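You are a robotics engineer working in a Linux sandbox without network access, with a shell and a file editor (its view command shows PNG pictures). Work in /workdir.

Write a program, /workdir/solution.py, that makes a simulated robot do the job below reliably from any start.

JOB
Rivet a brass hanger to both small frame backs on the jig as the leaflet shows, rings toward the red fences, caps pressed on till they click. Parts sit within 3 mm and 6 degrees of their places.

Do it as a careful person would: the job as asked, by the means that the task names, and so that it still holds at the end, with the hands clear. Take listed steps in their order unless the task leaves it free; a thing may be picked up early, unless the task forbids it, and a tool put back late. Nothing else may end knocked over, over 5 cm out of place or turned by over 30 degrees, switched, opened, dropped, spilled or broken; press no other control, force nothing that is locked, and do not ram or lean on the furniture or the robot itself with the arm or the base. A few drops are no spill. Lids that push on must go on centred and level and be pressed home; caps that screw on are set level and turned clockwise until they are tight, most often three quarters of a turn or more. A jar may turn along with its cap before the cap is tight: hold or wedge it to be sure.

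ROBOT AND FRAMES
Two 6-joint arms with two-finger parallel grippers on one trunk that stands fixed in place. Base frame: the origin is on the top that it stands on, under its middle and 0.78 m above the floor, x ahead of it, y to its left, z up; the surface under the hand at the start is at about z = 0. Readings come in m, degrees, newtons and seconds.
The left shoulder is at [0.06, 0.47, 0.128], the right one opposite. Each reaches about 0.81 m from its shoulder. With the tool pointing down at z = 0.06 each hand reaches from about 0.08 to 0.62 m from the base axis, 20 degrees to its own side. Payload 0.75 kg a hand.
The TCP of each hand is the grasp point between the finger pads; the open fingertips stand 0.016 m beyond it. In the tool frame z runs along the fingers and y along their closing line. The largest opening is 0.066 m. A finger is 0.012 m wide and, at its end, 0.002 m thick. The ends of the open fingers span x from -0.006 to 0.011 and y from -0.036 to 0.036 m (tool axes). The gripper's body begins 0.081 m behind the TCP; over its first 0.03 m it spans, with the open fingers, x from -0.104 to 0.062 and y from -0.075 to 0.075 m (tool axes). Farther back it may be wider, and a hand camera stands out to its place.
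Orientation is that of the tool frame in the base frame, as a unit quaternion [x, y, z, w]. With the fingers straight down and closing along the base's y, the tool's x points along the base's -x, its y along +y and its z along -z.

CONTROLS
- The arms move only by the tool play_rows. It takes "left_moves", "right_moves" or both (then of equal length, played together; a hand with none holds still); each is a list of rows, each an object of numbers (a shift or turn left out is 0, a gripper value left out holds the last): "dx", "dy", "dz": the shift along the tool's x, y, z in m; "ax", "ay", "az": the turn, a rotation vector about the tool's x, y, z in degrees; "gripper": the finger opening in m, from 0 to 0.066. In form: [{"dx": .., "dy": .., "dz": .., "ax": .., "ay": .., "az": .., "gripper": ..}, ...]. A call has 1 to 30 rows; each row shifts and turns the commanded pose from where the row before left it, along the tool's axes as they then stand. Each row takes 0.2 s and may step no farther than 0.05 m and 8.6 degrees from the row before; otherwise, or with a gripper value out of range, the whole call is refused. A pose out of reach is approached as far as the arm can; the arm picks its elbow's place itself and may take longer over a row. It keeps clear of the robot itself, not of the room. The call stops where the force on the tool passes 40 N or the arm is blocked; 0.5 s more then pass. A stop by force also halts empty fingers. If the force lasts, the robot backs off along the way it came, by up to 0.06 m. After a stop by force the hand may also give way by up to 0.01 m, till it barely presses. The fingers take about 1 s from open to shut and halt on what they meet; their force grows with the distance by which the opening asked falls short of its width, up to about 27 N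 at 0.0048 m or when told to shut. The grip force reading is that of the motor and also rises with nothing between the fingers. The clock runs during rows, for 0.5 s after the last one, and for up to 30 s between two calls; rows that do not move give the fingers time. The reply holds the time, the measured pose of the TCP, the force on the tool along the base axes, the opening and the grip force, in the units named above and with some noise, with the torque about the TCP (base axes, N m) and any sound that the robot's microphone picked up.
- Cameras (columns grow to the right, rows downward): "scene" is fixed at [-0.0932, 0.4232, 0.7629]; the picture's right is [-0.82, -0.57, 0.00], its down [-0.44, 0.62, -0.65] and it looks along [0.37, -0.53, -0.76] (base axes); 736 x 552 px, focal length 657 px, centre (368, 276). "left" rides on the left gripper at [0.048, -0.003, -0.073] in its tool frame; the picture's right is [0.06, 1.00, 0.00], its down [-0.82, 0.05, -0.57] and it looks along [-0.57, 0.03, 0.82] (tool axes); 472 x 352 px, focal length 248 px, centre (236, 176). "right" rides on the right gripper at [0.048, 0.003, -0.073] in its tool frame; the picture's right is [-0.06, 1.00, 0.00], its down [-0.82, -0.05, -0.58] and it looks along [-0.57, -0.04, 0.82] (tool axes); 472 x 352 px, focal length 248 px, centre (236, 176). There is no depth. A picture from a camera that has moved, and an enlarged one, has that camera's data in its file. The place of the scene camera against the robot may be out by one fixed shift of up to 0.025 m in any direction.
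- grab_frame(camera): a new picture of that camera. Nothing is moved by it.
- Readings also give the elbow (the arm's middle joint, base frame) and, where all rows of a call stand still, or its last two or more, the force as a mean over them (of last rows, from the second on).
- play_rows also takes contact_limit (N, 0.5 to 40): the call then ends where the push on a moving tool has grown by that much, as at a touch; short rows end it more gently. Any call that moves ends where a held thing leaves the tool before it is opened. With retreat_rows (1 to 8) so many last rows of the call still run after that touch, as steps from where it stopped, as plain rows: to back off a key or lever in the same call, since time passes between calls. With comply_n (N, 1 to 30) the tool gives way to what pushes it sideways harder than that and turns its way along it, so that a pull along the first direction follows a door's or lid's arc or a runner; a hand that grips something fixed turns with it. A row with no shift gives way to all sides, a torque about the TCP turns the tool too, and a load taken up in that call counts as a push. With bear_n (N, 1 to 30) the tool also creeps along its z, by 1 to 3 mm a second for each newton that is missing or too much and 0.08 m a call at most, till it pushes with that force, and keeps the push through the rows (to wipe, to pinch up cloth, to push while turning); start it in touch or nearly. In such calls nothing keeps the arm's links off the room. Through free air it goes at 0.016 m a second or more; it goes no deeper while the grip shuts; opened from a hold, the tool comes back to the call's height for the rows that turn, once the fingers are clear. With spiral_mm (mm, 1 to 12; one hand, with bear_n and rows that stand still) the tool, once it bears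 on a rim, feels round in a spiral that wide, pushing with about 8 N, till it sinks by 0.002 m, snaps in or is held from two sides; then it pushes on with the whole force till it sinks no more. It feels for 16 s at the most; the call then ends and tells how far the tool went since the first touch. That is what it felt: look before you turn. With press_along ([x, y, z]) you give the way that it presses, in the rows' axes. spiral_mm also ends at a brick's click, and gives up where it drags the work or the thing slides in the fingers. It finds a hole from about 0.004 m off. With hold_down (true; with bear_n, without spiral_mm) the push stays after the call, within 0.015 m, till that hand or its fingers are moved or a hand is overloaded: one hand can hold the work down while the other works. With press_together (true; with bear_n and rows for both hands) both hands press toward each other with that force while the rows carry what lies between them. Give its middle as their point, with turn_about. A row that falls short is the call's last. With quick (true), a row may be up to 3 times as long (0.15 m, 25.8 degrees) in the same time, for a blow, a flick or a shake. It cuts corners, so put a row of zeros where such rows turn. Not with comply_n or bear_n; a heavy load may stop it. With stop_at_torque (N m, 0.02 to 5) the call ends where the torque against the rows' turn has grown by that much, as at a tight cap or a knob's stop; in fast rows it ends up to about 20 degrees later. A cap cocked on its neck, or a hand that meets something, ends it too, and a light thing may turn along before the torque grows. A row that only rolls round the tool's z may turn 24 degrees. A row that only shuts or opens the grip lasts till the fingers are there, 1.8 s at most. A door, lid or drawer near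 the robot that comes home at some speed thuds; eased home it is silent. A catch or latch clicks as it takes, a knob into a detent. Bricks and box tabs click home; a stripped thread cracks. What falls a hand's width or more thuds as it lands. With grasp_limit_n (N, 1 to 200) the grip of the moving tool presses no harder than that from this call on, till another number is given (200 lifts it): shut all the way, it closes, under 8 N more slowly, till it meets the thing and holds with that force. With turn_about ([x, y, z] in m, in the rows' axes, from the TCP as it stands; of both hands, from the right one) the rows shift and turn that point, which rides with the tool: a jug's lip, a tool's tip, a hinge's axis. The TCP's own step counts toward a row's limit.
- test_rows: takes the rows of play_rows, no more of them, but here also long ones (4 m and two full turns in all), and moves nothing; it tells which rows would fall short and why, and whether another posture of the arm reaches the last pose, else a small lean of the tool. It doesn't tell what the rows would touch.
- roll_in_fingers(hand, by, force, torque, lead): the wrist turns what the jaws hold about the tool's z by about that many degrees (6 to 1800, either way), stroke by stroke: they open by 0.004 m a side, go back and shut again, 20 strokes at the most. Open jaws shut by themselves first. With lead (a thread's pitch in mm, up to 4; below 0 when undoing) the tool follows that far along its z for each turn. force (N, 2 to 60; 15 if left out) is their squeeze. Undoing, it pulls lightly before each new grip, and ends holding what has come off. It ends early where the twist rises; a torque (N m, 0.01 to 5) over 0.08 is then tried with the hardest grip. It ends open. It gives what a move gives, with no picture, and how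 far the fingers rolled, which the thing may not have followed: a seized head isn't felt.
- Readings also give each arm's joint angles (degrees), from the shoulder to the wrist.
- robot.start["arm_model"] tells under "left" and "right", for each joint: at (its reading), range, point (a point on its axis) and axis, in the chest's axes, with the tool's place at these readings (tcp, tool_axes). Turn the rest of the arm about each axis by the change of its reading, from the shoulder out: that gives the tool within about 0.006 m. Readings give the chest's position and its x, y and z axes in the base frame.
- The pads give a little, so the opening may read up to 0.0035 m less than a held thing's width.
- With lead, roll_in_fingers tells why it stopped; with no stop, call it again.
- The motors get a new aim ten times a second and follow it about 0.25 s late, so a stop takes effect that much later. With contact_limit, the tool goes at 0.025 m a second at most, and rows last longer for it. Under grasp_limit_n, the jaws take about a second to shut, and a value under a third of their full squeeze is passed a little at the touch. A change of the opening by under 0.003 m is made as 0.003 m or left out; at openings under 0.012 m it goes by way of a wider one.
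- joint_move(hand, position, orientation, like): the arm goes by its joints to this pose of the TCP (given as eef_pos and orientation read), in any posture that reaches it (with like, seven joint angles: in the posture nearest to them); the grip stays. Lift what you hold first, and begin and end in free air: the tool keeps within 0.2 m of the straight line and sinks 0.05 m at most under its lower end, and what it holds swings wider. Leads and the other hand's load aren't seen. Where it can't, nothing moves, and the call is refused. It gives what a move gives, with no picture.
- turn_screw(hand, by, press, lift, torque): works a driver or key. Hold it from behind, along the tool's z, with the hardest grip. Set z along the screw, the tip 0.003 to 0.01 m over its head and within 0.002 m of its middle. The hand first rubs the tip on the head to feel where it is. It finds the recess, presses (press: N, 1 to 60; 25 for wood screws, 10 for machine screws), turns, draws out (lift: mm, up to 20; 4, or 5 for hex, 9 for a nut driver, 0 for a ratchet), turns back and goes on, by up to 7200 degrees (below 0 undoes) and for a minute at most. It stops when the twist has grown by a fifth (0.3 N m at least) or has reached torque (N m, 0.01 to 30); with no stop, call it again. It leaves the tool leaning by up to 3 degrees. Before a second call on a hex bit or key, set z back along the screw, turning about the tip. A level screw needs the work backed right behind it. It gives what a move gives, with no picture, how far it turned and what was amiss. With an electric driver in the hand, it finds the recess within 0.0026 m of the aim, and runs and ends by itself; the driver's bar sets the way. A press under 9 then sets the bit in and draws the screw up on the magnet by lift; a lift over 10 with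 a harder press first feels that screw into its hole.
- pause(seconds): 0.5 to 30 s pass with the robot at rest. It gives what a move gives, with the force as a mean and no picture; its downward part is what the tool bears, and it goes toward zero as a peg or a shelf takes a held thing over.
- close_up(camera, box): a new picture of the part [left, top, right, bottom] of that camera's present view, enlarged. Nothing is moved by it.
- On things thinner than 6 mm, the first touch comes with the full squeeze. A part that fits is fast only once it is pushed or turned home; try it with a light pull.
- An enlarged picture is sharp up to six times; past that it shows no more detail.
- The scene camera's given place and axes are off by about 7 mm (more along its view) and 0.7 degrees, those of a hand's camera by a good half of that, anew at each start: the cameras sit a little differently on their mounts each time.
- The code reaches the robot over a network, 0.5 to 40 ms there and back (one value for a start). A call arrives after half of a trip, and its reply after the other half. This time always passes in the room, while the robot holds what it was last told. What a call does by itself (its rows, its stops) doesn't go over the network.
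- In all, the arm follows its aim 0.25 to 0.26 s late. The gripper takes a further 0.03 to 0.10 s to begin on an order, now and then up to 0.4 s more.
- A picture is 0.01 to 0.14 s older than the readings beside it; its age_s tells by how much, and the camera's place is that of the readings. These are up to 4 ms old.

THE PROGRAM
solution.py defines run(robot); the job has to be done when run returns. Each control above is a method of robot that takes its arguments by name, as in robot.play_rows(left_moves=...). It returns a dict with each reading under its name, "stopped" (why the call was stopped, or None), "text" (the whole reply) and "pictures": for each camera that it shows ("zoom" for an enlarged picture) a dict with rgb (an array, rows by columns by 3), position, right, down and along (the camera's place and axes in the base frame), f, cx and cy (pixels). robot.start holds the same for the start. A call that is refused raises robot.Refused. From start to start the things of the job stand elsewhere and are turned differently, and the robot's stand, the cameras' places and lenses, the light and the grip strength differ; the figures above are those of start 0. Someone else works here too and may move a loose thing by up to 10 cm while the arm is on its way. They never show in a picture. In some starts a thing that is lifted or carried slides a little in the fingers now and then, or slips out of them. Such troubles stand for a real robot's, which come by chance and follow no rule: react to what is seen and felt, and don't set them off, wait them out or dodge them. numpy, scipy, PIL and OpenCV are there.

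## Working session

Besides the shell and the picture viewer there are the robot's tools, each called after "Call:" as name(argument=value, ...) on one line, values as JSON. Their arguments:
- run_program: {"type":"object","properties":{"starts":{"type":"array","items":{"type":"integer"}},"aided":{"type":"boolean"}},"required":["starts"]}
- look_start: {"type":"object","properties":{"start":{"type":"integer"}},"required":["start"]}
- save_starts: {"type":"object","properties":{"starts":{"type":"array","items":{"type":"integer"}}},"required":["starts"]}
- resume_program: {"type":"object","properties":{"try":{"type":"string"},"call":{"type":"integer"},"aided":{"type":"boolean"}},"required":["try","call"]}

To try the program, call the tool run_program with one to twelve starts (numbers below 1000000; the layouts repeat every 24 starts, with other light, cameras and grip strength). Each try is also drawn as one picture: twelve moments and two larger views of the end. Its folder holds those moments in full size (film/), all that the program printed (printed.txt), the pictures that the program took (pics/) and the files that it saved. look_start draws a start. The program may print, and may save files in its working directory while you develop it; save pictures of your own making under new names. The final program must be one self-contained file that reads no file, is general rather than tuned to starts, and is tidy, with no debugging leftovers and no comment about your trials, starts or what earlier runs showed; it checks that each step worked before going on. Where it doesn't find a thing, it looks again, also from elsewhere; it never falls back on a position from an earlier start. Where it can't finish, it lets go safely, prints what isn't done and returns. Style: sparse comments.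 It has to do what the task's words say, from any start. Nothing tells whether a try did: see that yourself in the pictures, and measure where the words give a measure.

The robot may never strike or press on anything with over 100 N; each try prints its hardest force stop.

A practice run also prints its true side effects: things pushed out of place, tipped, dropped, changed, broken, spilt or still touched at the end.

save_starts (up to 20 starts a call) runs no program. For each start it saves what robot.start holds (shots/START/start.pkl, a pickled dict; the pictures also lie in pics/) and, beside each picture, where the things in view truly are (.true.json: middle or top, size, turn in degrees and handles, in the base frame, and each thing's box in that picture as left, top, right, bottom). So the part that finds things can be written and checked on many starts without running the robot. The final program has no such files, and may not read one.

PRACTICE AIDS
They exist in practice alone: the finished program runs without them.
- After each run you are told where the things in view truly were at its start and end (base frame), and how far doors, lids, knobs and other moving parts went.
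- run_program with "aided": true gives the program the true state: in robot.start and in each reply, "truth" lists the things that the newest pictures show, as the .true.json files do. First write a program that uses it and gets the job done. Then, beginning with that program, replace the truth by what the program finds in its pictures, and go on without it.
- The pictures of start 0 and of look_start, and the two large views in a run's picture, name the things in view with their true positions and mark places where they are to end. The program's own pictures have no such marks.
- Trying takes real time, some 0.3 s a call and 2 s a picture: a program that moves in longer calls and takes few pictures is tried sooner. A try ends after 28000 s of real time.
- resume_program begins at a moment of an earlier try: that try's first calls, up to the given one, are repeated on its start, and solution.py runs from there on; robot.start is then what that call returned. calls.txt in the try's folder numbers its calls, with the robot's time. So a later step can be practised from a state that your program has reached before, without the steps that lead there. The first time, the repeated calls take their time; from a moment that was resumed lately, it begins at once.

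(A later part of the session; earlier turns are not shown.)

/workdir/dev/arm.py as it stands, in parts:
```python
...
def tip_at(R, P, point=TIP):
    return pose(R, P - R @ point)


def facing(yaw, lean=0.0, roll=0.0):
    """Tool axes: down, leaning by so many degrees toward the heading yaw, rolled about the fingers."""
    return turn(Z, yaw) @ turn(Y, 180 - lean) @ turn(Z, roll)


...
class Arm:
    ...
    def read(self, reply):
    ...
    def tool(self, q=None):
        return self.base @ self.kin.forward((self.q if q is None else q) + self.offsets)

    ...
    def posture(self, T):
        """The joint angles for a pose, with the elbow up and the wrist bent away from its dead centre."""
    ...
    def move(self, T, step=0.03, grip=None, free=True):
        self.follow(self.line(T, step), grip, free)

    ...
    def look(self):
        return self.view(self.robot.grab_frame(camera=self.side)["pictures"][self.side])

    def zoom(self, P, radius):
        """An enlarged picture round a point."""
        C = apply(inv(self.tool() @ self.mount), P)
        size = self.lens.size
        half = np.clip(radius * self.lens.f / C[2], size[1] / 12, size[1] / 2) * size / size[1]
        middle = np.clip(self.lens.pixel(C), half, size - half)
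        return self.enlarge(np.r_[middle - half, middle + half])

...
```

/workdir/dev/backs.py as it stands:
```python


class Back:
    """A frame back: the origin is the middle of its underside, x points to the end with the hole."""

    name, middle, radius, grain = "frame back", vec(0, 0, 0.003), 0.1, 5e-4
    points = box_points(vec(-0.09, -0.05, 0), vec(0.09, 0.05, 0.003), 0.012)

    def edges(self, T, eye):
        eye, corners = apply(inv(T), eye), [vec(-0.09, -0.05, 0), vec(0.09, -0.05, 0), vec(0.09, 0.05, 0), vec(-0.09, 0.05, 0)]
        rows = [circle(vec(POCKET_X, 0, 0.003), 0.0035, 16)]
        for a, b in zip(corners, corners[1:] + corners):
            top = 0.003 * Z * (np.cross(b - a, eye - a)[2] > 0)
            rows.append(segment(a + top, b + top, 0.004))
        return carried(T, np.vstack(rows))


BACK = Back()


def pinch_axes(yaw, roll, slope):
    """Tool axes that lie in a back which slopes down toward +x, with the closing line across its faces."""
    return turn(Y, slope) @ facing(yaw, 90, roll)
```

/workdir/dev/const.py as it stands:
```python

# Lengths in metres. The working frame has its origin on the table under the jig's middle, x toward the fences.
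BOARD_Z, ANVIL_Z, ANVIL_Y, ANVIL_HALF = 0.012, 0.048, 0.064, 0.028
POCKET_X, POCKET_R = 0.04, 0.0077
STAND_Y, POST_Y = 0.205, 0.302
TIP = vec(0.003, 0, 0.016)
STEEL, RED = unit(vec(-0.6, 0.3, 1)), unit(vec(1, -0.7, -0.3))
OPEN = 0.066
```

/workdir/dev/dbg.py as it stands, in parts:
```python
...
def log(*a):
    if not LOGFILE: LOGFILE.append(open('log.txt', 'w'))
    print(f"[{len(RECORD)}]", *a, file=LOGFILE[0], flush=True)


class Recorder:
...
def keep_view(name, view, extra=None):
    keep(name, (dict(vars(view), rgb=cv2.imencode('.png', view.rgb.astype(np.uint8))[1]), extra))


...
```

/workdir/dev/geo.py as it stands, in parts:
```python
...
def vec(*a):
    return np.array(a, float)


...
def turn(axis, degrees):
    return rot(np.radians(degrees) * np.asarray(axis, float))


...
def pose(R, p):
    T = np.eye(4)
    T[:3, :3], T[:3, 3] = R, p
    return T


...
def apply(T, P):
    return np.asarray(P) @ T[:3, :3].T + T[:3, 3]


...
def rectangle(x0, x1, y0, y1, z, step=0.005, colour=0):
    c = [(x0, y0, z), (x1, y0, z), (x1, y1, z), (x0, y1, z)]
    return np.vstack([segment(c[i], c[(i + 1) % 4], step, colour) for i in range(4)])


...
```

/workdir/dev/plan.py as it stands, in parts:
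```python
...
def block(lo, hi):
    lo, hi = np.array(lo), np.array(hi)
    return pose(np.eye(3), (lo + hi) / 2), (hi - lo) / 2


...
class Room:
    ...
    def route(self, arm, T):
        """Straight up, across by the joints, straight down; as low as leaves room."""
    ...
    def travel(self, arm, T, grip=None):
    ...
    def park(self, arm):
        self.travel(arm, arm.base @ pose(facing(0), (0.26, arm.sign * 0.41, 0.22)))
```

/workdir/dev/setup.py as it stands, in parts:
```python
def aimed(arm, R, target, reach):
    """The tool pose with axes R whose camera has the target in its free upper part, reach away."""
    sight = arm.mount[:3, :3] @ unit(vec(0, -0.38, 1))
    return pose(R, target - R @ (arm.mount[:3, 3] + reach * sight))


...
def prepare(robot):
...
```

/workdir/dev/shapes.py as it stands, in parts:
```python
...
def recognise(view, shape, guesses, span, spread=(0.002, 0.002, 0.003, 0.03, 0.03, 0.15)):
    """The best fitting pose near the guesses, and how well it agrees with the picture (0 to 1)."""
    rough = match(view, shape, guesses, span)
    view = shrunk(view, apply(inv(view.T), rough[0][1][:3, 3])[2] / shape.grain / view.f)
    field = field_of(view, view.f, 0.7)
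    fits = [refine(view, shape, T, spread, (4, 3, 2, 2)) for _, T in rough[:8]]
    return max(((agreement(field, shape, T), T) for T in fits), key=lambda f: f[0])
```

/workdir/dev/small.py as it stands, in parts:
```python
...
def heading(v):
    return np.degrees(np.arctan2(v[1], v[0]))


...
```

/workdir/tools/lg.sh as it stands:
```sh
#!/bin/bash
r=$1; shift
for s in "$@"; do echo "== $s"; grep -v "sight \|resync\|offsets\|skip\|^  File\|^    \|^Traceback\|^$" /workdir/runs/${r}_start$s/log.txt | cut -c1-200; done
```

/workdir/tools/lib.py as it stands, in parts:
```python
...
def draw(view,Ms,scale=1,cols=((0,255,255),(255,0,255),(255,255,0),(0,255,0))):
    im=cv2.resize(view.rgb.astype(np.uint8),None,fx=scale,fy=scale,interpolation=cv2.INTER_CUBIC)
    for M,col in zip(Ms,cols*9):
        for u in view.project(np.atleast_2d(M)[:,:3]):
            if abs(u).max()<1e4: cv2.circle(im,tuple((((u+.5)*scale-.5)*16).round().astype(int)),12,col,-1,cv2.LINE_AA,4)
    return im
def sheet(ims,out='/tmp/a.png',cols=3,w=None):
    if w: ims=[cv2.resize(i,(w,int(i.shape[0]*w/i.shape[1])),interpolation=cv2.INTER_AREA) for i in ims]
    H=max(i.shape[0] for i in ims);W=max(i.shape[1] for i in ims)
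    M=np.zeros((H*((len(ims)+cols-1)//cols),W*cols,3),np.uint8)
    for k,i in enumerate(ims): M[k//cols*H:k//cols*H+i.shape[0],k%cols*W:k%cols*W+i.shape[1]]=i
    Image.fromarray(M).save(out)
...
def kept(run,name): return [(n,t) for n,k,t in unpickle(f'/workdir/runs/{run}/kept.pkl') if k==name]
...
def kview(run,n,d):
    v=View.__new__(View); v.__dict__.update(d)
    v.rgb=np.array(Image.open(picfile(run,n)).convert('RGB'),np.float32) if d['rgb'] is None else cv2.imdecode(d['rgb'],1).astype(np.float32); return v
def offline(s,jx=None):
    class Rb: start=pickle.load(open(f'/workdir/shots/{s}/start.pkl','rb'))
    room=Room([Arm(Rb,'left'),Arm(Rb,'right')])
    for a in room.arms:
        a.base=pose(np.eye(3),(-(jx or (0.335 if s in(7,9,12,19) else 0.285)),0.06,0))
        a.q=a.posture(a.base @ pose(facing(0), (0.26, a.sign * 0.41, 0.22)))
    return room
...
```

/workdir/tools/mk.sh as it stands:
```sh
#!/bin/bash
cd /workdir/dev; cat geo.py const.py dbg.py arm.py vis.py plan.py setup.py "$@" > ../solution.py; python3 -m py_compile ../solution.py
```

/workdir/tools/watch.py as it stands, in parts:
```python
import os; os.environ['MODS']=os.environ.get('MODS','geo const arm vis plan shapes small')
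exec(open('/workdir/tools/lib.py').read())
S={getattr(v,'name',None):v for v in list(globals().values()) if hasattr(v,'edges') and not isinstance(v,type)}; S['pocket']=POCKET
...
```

View /workdir/start0/pics/000_scene.png

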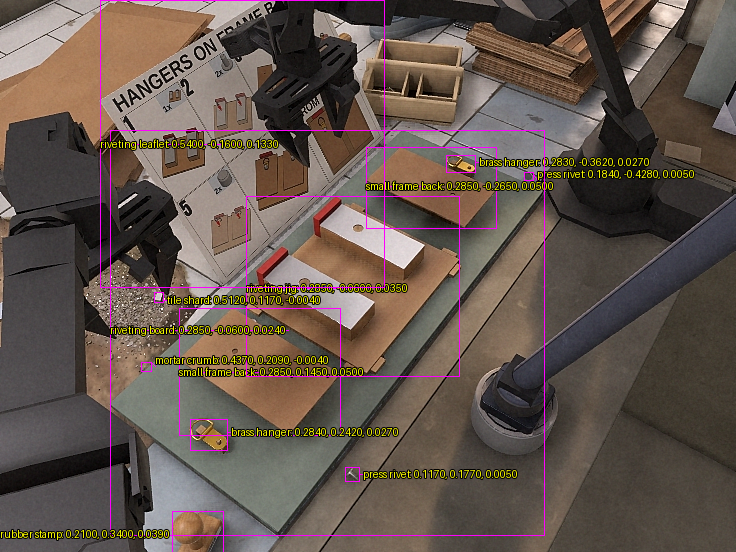

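```bash
cd /workdir; cat > dev/x5.py <<'EOF'


def see_back(room, arm, y):
    room.travel(arm, aimed(arm, facing(-arm.sign * 60), vec(0, y, 0.05), 0.27), grip=OPEN)
    view = arm.look()
    guesses = [pose(turn(Z, a), (0, y, ANVIL_Z)) for a in range(0, 360, 4)]
    score, T = recognise(view, BACK, guesses, 0.02, (0.003, 0.003, 0.0003, 0.002, 0.002, 0.1))
    keep_view("watch", view, ("frame back", T, score))
    log("back", round(score, 2), T[:3, 3] * 1e3, heading(T[:3, 0]))
    return T


def run(robot):
    robot = Recorder(robot)
    room = prepare(robot)
    for s in (-1, 1):
        room.loose[s] = block((-0.09, s * STAND_Y - 0.05, 0.04), (0.09, s * STAND_Y + 0.05, 0.051))
        room.loose["h", s] = block((-0.026, s * POST_Y - 0.016, 0.012), (0.026, s * POST_Y + 0.016, 0.03))
    for arm in room.arms:
        s = arm.sign
        try:
            P = vec(0, s * POST_Y, 0.027)
            for yaw, lean, reach in ((0, 0, 0.14), (90, 0, 0.14), (-90, 0, 0.14), (180, 0, 0.14), (0, 35, 0.14), (-s * 90, 45, 0.15), (-s * 90, 80, 0.16), (-s*20, 80, 0.2)):
                T = aimed(arm, facing(yaw, lean), P, reach)
                if room.route(arm, T) is None or room.room(arm, arm.posture(T)) < 0.008:
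                    log("no view", yaw, lean)
                    continue
                room.travel(arm, T)
                keep_view("hanger", arm.zoom(P, 0.033), (s, yaw, lean))
                if lean > 30:
                    keep_view("stand", arm.look(), (s, yaw, lean))
            B = see_back(room, arm, s * STAND_Y)
            if s < 0:
                P = apply(B, BACK.middle)
                room.travel(arm, tip_at(facing(-45), P + 0.02 * Z), grip=OPEN)
                arm.move(tip_at(facing(-45), P + 0.003 * Z), 0.01)
                arm.move(tip_at(facing(-45), P - 0.004 * Z), 0.004, free=False)
                log("pressed", apply(arm.tool(), TIP) - P, arm.force, np.degrees(arm.q))
                for a in (-15, 15, 45):
                    arm.move(tip_at(facing(a), P - 0.004 * Z), free=False)
                    log("twist", a, (apply(arm.tool(), TIP) - P) * 1e3, heading(-arm.tool()[:3, 0]), arm.force, arm.reply["right_moment"])
                arm.move(tip_at(facing(45), P + 0.02 * Z), 0.01)
                see_back(room, arm, s * STAND_Y)
            room.park(arm)
        except Exception:
            log(traceback.format_exc())
EOF
tools/mk.sh shapes.py search.py small.py backs.py x5.py
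```

```text
(no output)
```

Call:
run_program(starts=[0,7,2], aided=true)

```text
start 0: the program ran to its end; ended at 293 s after 102 calls; force stops 0; side effects: none; picture: runs/017_start0/film.png
truly, at the start (base frame, m): press rivet middle [0.117, 0.177, 0.005], turned 89.0 degrees; small frame back middle [0.285, 0.145, 0.05], turned -90.0 degrees; brass hanger middle [0.284, 0.242, 0.027], turned -90.0 degrees; press rivet middle [0.184, -0.428, 0.005], turned 1.0 degrees; small frame back middle [0.285, -0.265, 0.05], turned 90.0 degrees; brass hanger middle [0.283, -0.362, 0.027], turned -90.0 degrees; rivet cap middle [0.355, 0.085, 0.017], turned -70.0 degrees; rivet cap middle [0.384, -0.259, 0.017], turned 86.0 degrees; riveting jig middle [0.285, -0.06, 0.035], turned -90.0 degrees; riveting board middle [0.285, -0.06, 0.024], turned -90.0 degrees; riveting leaflet middle [0.54, -0.16, 0.133], turned -90.0 degrees; mortar crumb middle [0.437, 0.209, -0.004], turned -90.0 degrees; rubber stamp middle [0.21, 0.34, 0.039], turned -75.0 degrees; tile shard middle [0.391, 0.403, -0.004], turned -90.0 degrees; mortar lump middle [0.445, 0.409, -0.002], turned -90.0 degrees; tile shard middle [0.512, 0.117, -0.004], turned -90.0 degrees
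truly, at the end (base frame, m): press rivet middle [0.117, 0.177, 0.005], turned 89.0 degrees; small frame back middle [0.285, 0.145, 0.05], turned -90.0 degrees; brass hanger middle [0.284, 0.242, 0.027], turned -90.0 degrees; press rivet middle [0.184, -0.428, 0.005], turned 1.0 degrees; small frame back middle [0.312, -0.258, 0.05], turned 121.0 degrees; brass hanger middle [0.284, -0.362, 0.027], turned -90.0 degrees; rivet cap middle [0.384, -0.259, 0.017], turned 86.0 degrees; rubber stamp middle [0.21, 0.34, 0.039], turned -75.0 degrees; tile shard middle [0.391, 0.403, -0.004], turned -90.0 degrees; split rivet middle [0.414, -0.516, 0.014], turned -159.0 degrees; wooden caddy middle [0.48, -0.523, 0.033], turned -66.0 degrees; picture hanger ring middle [0.506, -0.457, 0.02], turned to 26.2 degrees (shut 0.0, open 100.0); picture hanger middle [0.519, -0.46, 0.017], turned -90.0 degrees; picture hanger middle [0.525, -0.48, 0.01], turned -138.0 degrees; wood offcut middle [0.501, -0.564, 0.014], turned -78.0 degrees; mortar crumb middle [0.437, 0.209, -0.004], turned -90.0 degrees
truly, parts that move: picture hanger ring turns from 0 (shut) to 100 (open) degrees: 26.2 at the start, 26.2 to 26.2 on the way, 26.2 at the end

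start 7: the program ran to its end; ended at 310 s after 105 calls; force stops 0; side effects: none; picture: runs/017_start7/film.png
truly, at the start (base frame, m): press rivet middle [0.197, 0.021, 0.019], turned 74.0 degrees; small frame back middle [0.335, 0.145, 0.05], turned -90.0 degrees; brass hanger middle [0.334, 0.242, 0.027], turned -90.0 degrees; press rivet middle [0.201, -0.099, 0.019], turned -51.0 degrees; small frame back middle [0.335, -0.265, 0.05], turned 90.0 degrees; brass hanger middle [0.333, -0.362, 0.027], turned -90.0 degrees; rivet cap middle [0.484, 0.087, 0.005], turned -95.0 degrees; rivet cap middle [0.405, -0.208, 0.017], turned 82.0 degrees; riveting jig middle [0.335, -0.06, 0.035], turned -90.0 degrees; riveting board middle [0.335, -0.06, 0.024], turned -90.0 degrees; riveting leaflet middle [0.59, -0.16, 0.133], turned -90.0 degrees; rubber stamp middle [0.26, 0.34, 0.039], turned -75.0 degrees; mortar crumb middle [0.487, 0.209, -0.004], turned -90.0 degrees; tile shard middle [0.562, 0.117, -0.004], turned -90.0 degrees; tile shard middle [0.441, 0.403, -0.004], turned -90.0 degrees; split rivet middle [0.468, -0.485, 0.012], turned -136.0 degrees
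truly, at the end (base frame, m): press rivet middle [0.197, 0.021, 0.019], turned 74.0 degrees; small frame back middle [0.335, 0.145, 0.05], turned -90.0 degrees; brass hanger middle [0.334, 0.242, 0.027], turned -90.0 degrees; press rivet middle [0.201, -0.099, 0.019], turned -51.0 degrees; small frame back middle [0.355, -0.257, 0.05], turned 132.0 degrees; brass hanger middle [0.334, -0.362, 0.027], turned -90.0 degrees; rivet cap middle [0.484, 0.087, 0.005], turned -95.0 degrees; rivet cap middle [0.405, -0.208, 0.017], turned 82.0 degrees; rubber stamp middle [0.26, 0.34, 0.039], turned -75.0 degrees; ink pad middle [0.29, 0.49, 0.008], turned -90.0 degrees; tile shard middle [0.441, 0.403, -0.004], turned -90.0 degrees; split rivet middle [0.45, -0.492, 0.015], turned 66.0 degrees; split rivet middle [0.453, -0.5, 0.012], turned -124.0 degrees; mortar lump middle [0.447, 0.474, 0.004], turned -90.0 degrees; split rivet middle [0.472, -0.497, 0.014], turned 159.0 degrees; split rivet middle [0.464, -0.516, 0.014], turned -159.0 degrees

start 2: the program ran to its end; ended at 288 s after 100 calls; force stops 0; side effects: none; picture: runs/017_start2/film.png
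truly, at the start (base frame, m): press rivet middle [0.309, 0.083, 0.019], turned 169.0 degrees; small frame back middle [0.285, 0.145, 0.05], turned -90.0 degrees; brass hanger middle [0.284, 0.242, 0.027], turned -90.0 degrees; press rivet middle [0.173, -0.232, 0.019], turned -21.0 degrees; small frame back middle [0.285, -0.265, 0.05], turned 90.0 degrees; brass hanger middle [0.283, -0.362, 0.027], turned -90.0 degrees; rivet cap middle [0.4, 0.096, 0.017], turned 156.0 degrees; riveting jig middle [0.285, -0.06, 0.035], turned -90.0 degrees; mortar crumb middle [0.437, 0.209, -0.004], turned -90.0 degrees; riveting board middle [0.285, -0.06, 0.024], turned -90.0 degrees; rubber stamp middle [0.21, 0.34, 0.039], turned -75.0 degrees; tile shard middle [0.512, 0.117, -0.004], turned -90.0 degrees; riveting leaflet middle [0.54, -0.16, 0.133], turned -90.0 degrees; tile shard middle [0.391, 0.403, -0.004], turned -90.0 degrees; mortar lump middle [0.445, 0.409, -0.002], turned -90.0 degrees; mortar lump middle [0.397, 0.474, 0.004], turned -90.0 degrees
truly, at the end (base frame, m): press rivet middle [0.309, 0.083, 0.019], turned 169.0 degrees; small frame back middle [0.285, 0.145, 0.05], turned -90.0 degrees; brass hanger middle [0.284, 0.242, 0.027], turned -90.0 degrees; press rivet middle [0.173, -0.232, 0.019], turned -21.0 degrees; small frame back middle [0.315, -0.261, 0.05], turned 118.0 degrees; brass hanger middle [0.284, -0.362, 0.027], turned -90.0 degrees; rivet cap middle [0.4, 0.096, 0.017], turned 156.0 degrees; rivet cap middle [0.393, -0.232, 0.017], turned -161.0 degrees; rubber stamp middle [0.21, 0.34, 0.039], turned -75.0 degrees; ink pad middle [0.24, 0.49, 0.008], turned -90.0 degrees; tile shard middle [0.391, 0.403, -0.004], turned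 -90.0 degrees; mortar lump middle [0.397, 0.474, 0.004], turned -90.0 degrees; mortar lump middle [0.445, 0.409, -0.002], turned -90.0 degrees; wooden caddy middle [0.48, -0.523, 0.033], turned -66.0 degrees; picture hanger middle [0.519, -0.46, 0.017], turned -90.0 degrees; picture hanger middle [0.525, -0.48, 0.01], turned -138.0 degrees
```

```bash
cd /workdir; tools/lg.sh 017 0 7 2; cat > /tmp/h1.py <<'EOF'
import os; os.environ['MODS']='geo const arm vis plan shapes small backs'
exec(open('/workdir/tools/lib.py').read())
ims=[]
for n,(d,e) in kept('017_start0','hanger'):
    v=kview('017_start0',n,d); im=v.rgb.astype(np.uint8).copy(); cv2.putText(im,str(e),(5,20),0,.6,(255,255,255),2); ims.append(im)
print(len(ims),ims[0].shape)
sheet(ims,cols=4,w=470)
EOF
python3 /tmp/h1.py
```

```text
== 0
[63] no view -90 80
[63] no view -20 80
[66] back 0.8 [ -0.05 205.12  48.04] 0.036109982259382896
[88] no view 90 80
[88] no view 20 80
[91] back 0.82 [   0.12 -205.23   47.83] -179.87451757793616
[95] pressed [ 0. -0.  0.] [-1.45 -1.79 19.78] [ 43.92  -2.28 125.44  -2.51  54.11  89.12]
[96] twist -15 [-3.    5.9   1.03] -15.898308554212148 [-6.21 -0.37 14.43] [-0.47, 0.48, -0.29]
[97] twist 15 [-2.56  3.82  0.77] 13.14888435721231 [-5.37  0.46 18.51] [-0.65, 0.25, -0.38]
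[98] twist 45 [-1.5   1.92  0.92] 43.32947559544882 [-7.01 -3.39 16.65] [-0.3, -0.09, -0.32]
[101] back 0.49 [  20.74 -202.56   47.97] -148.41066428715988
== 7
[67] no view -90 80
[67] no view -20 80
[70] back 0.8 [  0.83 205.39  48.22] -0.026141520016448355
[91] no view 90 80
[91] no view 20 80
[94] back 0.85 [  -0.28 -205.23   48.07] 179.98400375674686
[98] pressed [ 0. -0.  0.] [-1.45 -1.64 17.73] [ 37.24   5.27 115.78  -3.05  58.5   77.96]
[99] twist -15 [-1.8   2.75  0.51] -16.289937137974835 [-6.13 -2.22 12.15] [-0.23, 0.3, -0.27]
[100] twist 15 [-1.08  2.52  0.34] 13.314754328256752 [-8.12 -2.51 14.9 ] [-0.36, 0.2, -0.33]
[101] twist 45 [0.34 1.58 0.39] 43.46653410850582 [-6.62 -3.01 15.81] [-0.16, -0.05, -0.35]
[104] back 0.67 [  20.25 -197.43   47.94] 42.26471808616203
== 2
[62] no view -90 80
[62] no view -20 80
[65] back 0.84 [ -0.64 204.85  47.87] 0.034051439893014124
[86] no view 90 80
[86] no view 20 80
[89] back 0.82 [  -0.28 -205.18   47.71] 179.97386896549474
[93] pressed [ 0. -0.  0.] [-0.8  -0.66 14.05] [ 41.8   -0.29 123.07  -2.02  58.79  87.67]
[94] twist -15 [-1.86  4.44  1.23] -16.44102326360264 [-4.33  0.16 14.03] [-0.41, 0.45, -0.27]
[95] twist 15 [-1.28  2.24  1.03] 13.776733100957149 [-3.72  0.84 14.09] [-0.36, 0.03, -0.24]
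[96] twist 45 [-0.47  0.92  0.85] 43.48575431385041 [-5.63 -2.87 14.56] [-0.31, 0.16, -0.27]
[99] back 0.49 [  22.25 -204.75   47.89] -152.18248345938525
12 (352, 472, 3)
```

View /tmp/a.png

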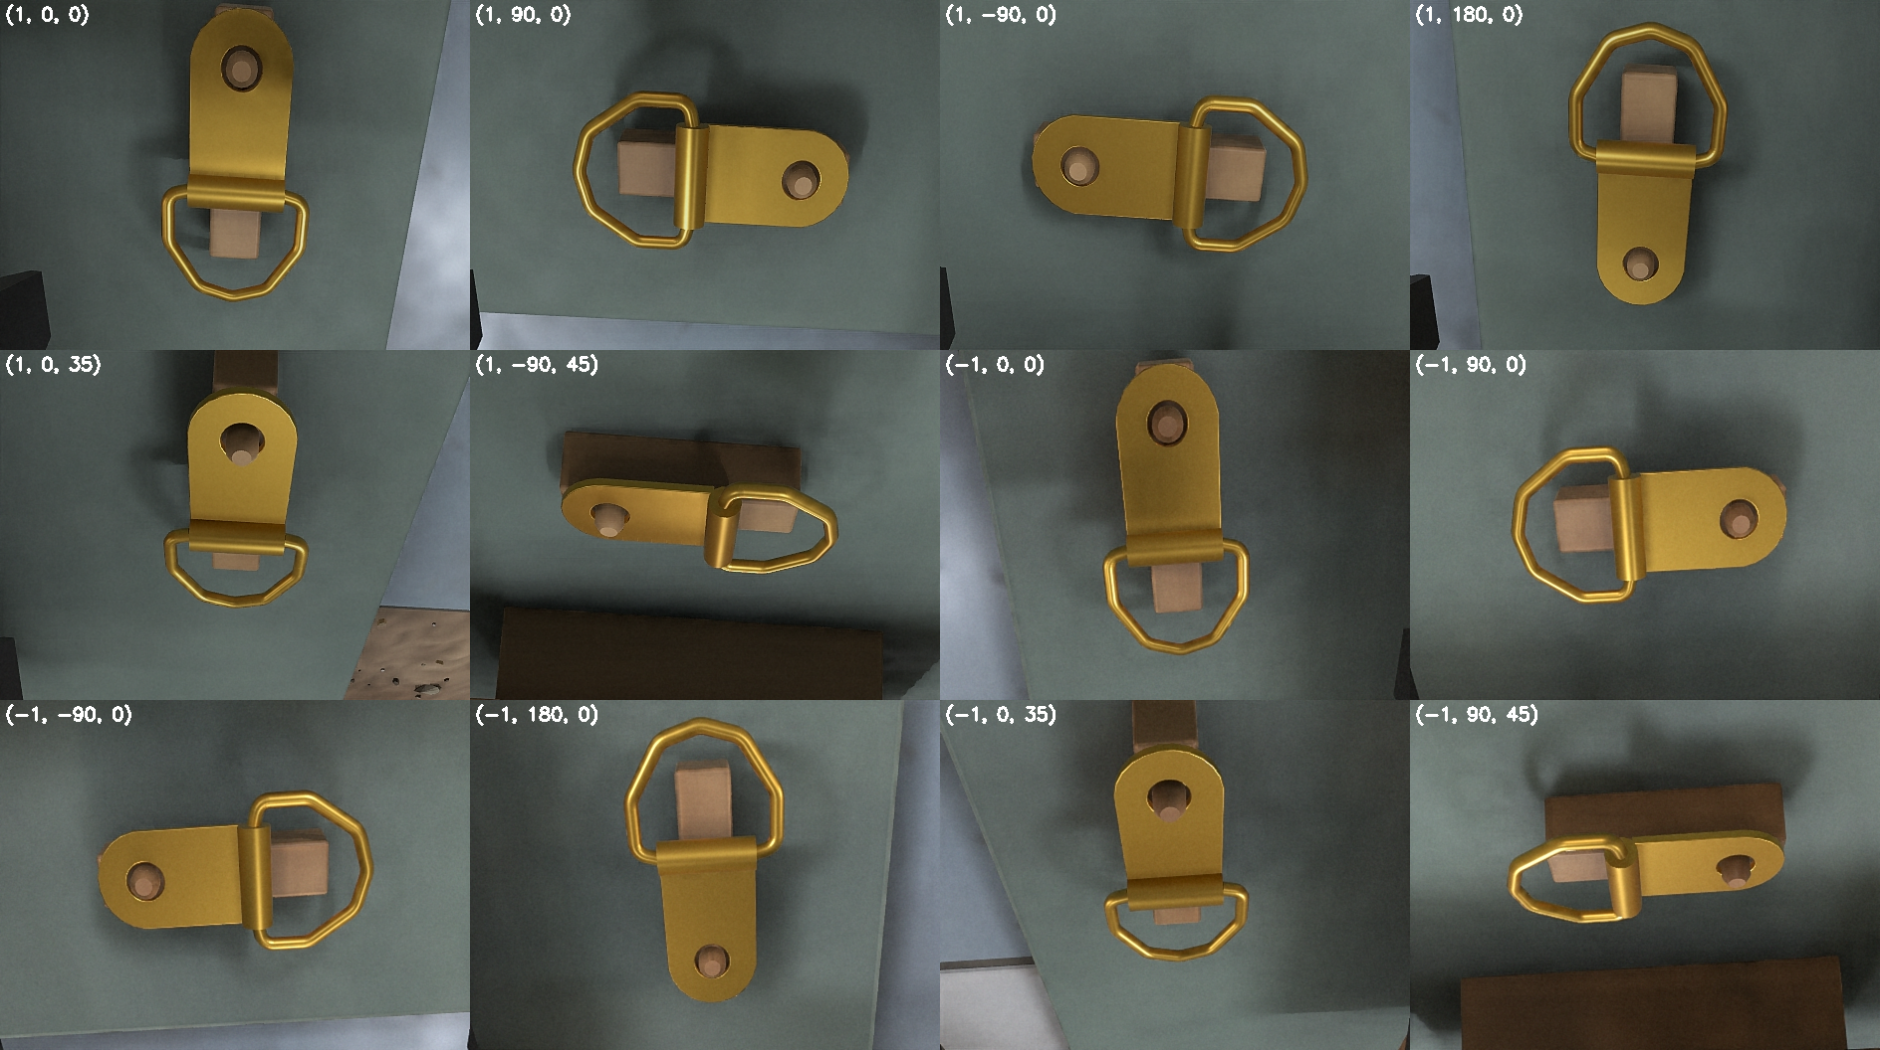

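```bash
cd /workdir; cat > /tmp/h2.py <<'EOF'
import os; os.environ['MODS']='geo const arm vis plan shapes small backs'
exec(open('/workdir/tools/lib.py').read())
ims=[]
for run in ('017_start0','017_start7'):
  for n,(d,e) in kept(run,'stand'):
    if e[2]<40: continue
    v=kview(run,n,d); s=e[0]
    v.rgb=255*(v.rgb/255)**0.6
    ims.append(draw(v,[rectangle(-.05,.05,s*STAND_Y-.03,s*STAND_Y+.03,0.012,0.005),rectangle(-.09,.09,s*STAND_Y-.05,s*STAND_Y+.05,0.051,0.005)],2))
sheet(ims,cols=2)
room=offline(0)
print(np.degrees(room.arms[1].kin.limits))
EOF
python3 /tmp/h2.py
```

```text
[[-175.  175.]
 [-104.   70.]
 [   2.  178.]
 [-175.  175.]
 [-105.  126.]
 [-175.  175.]]
```

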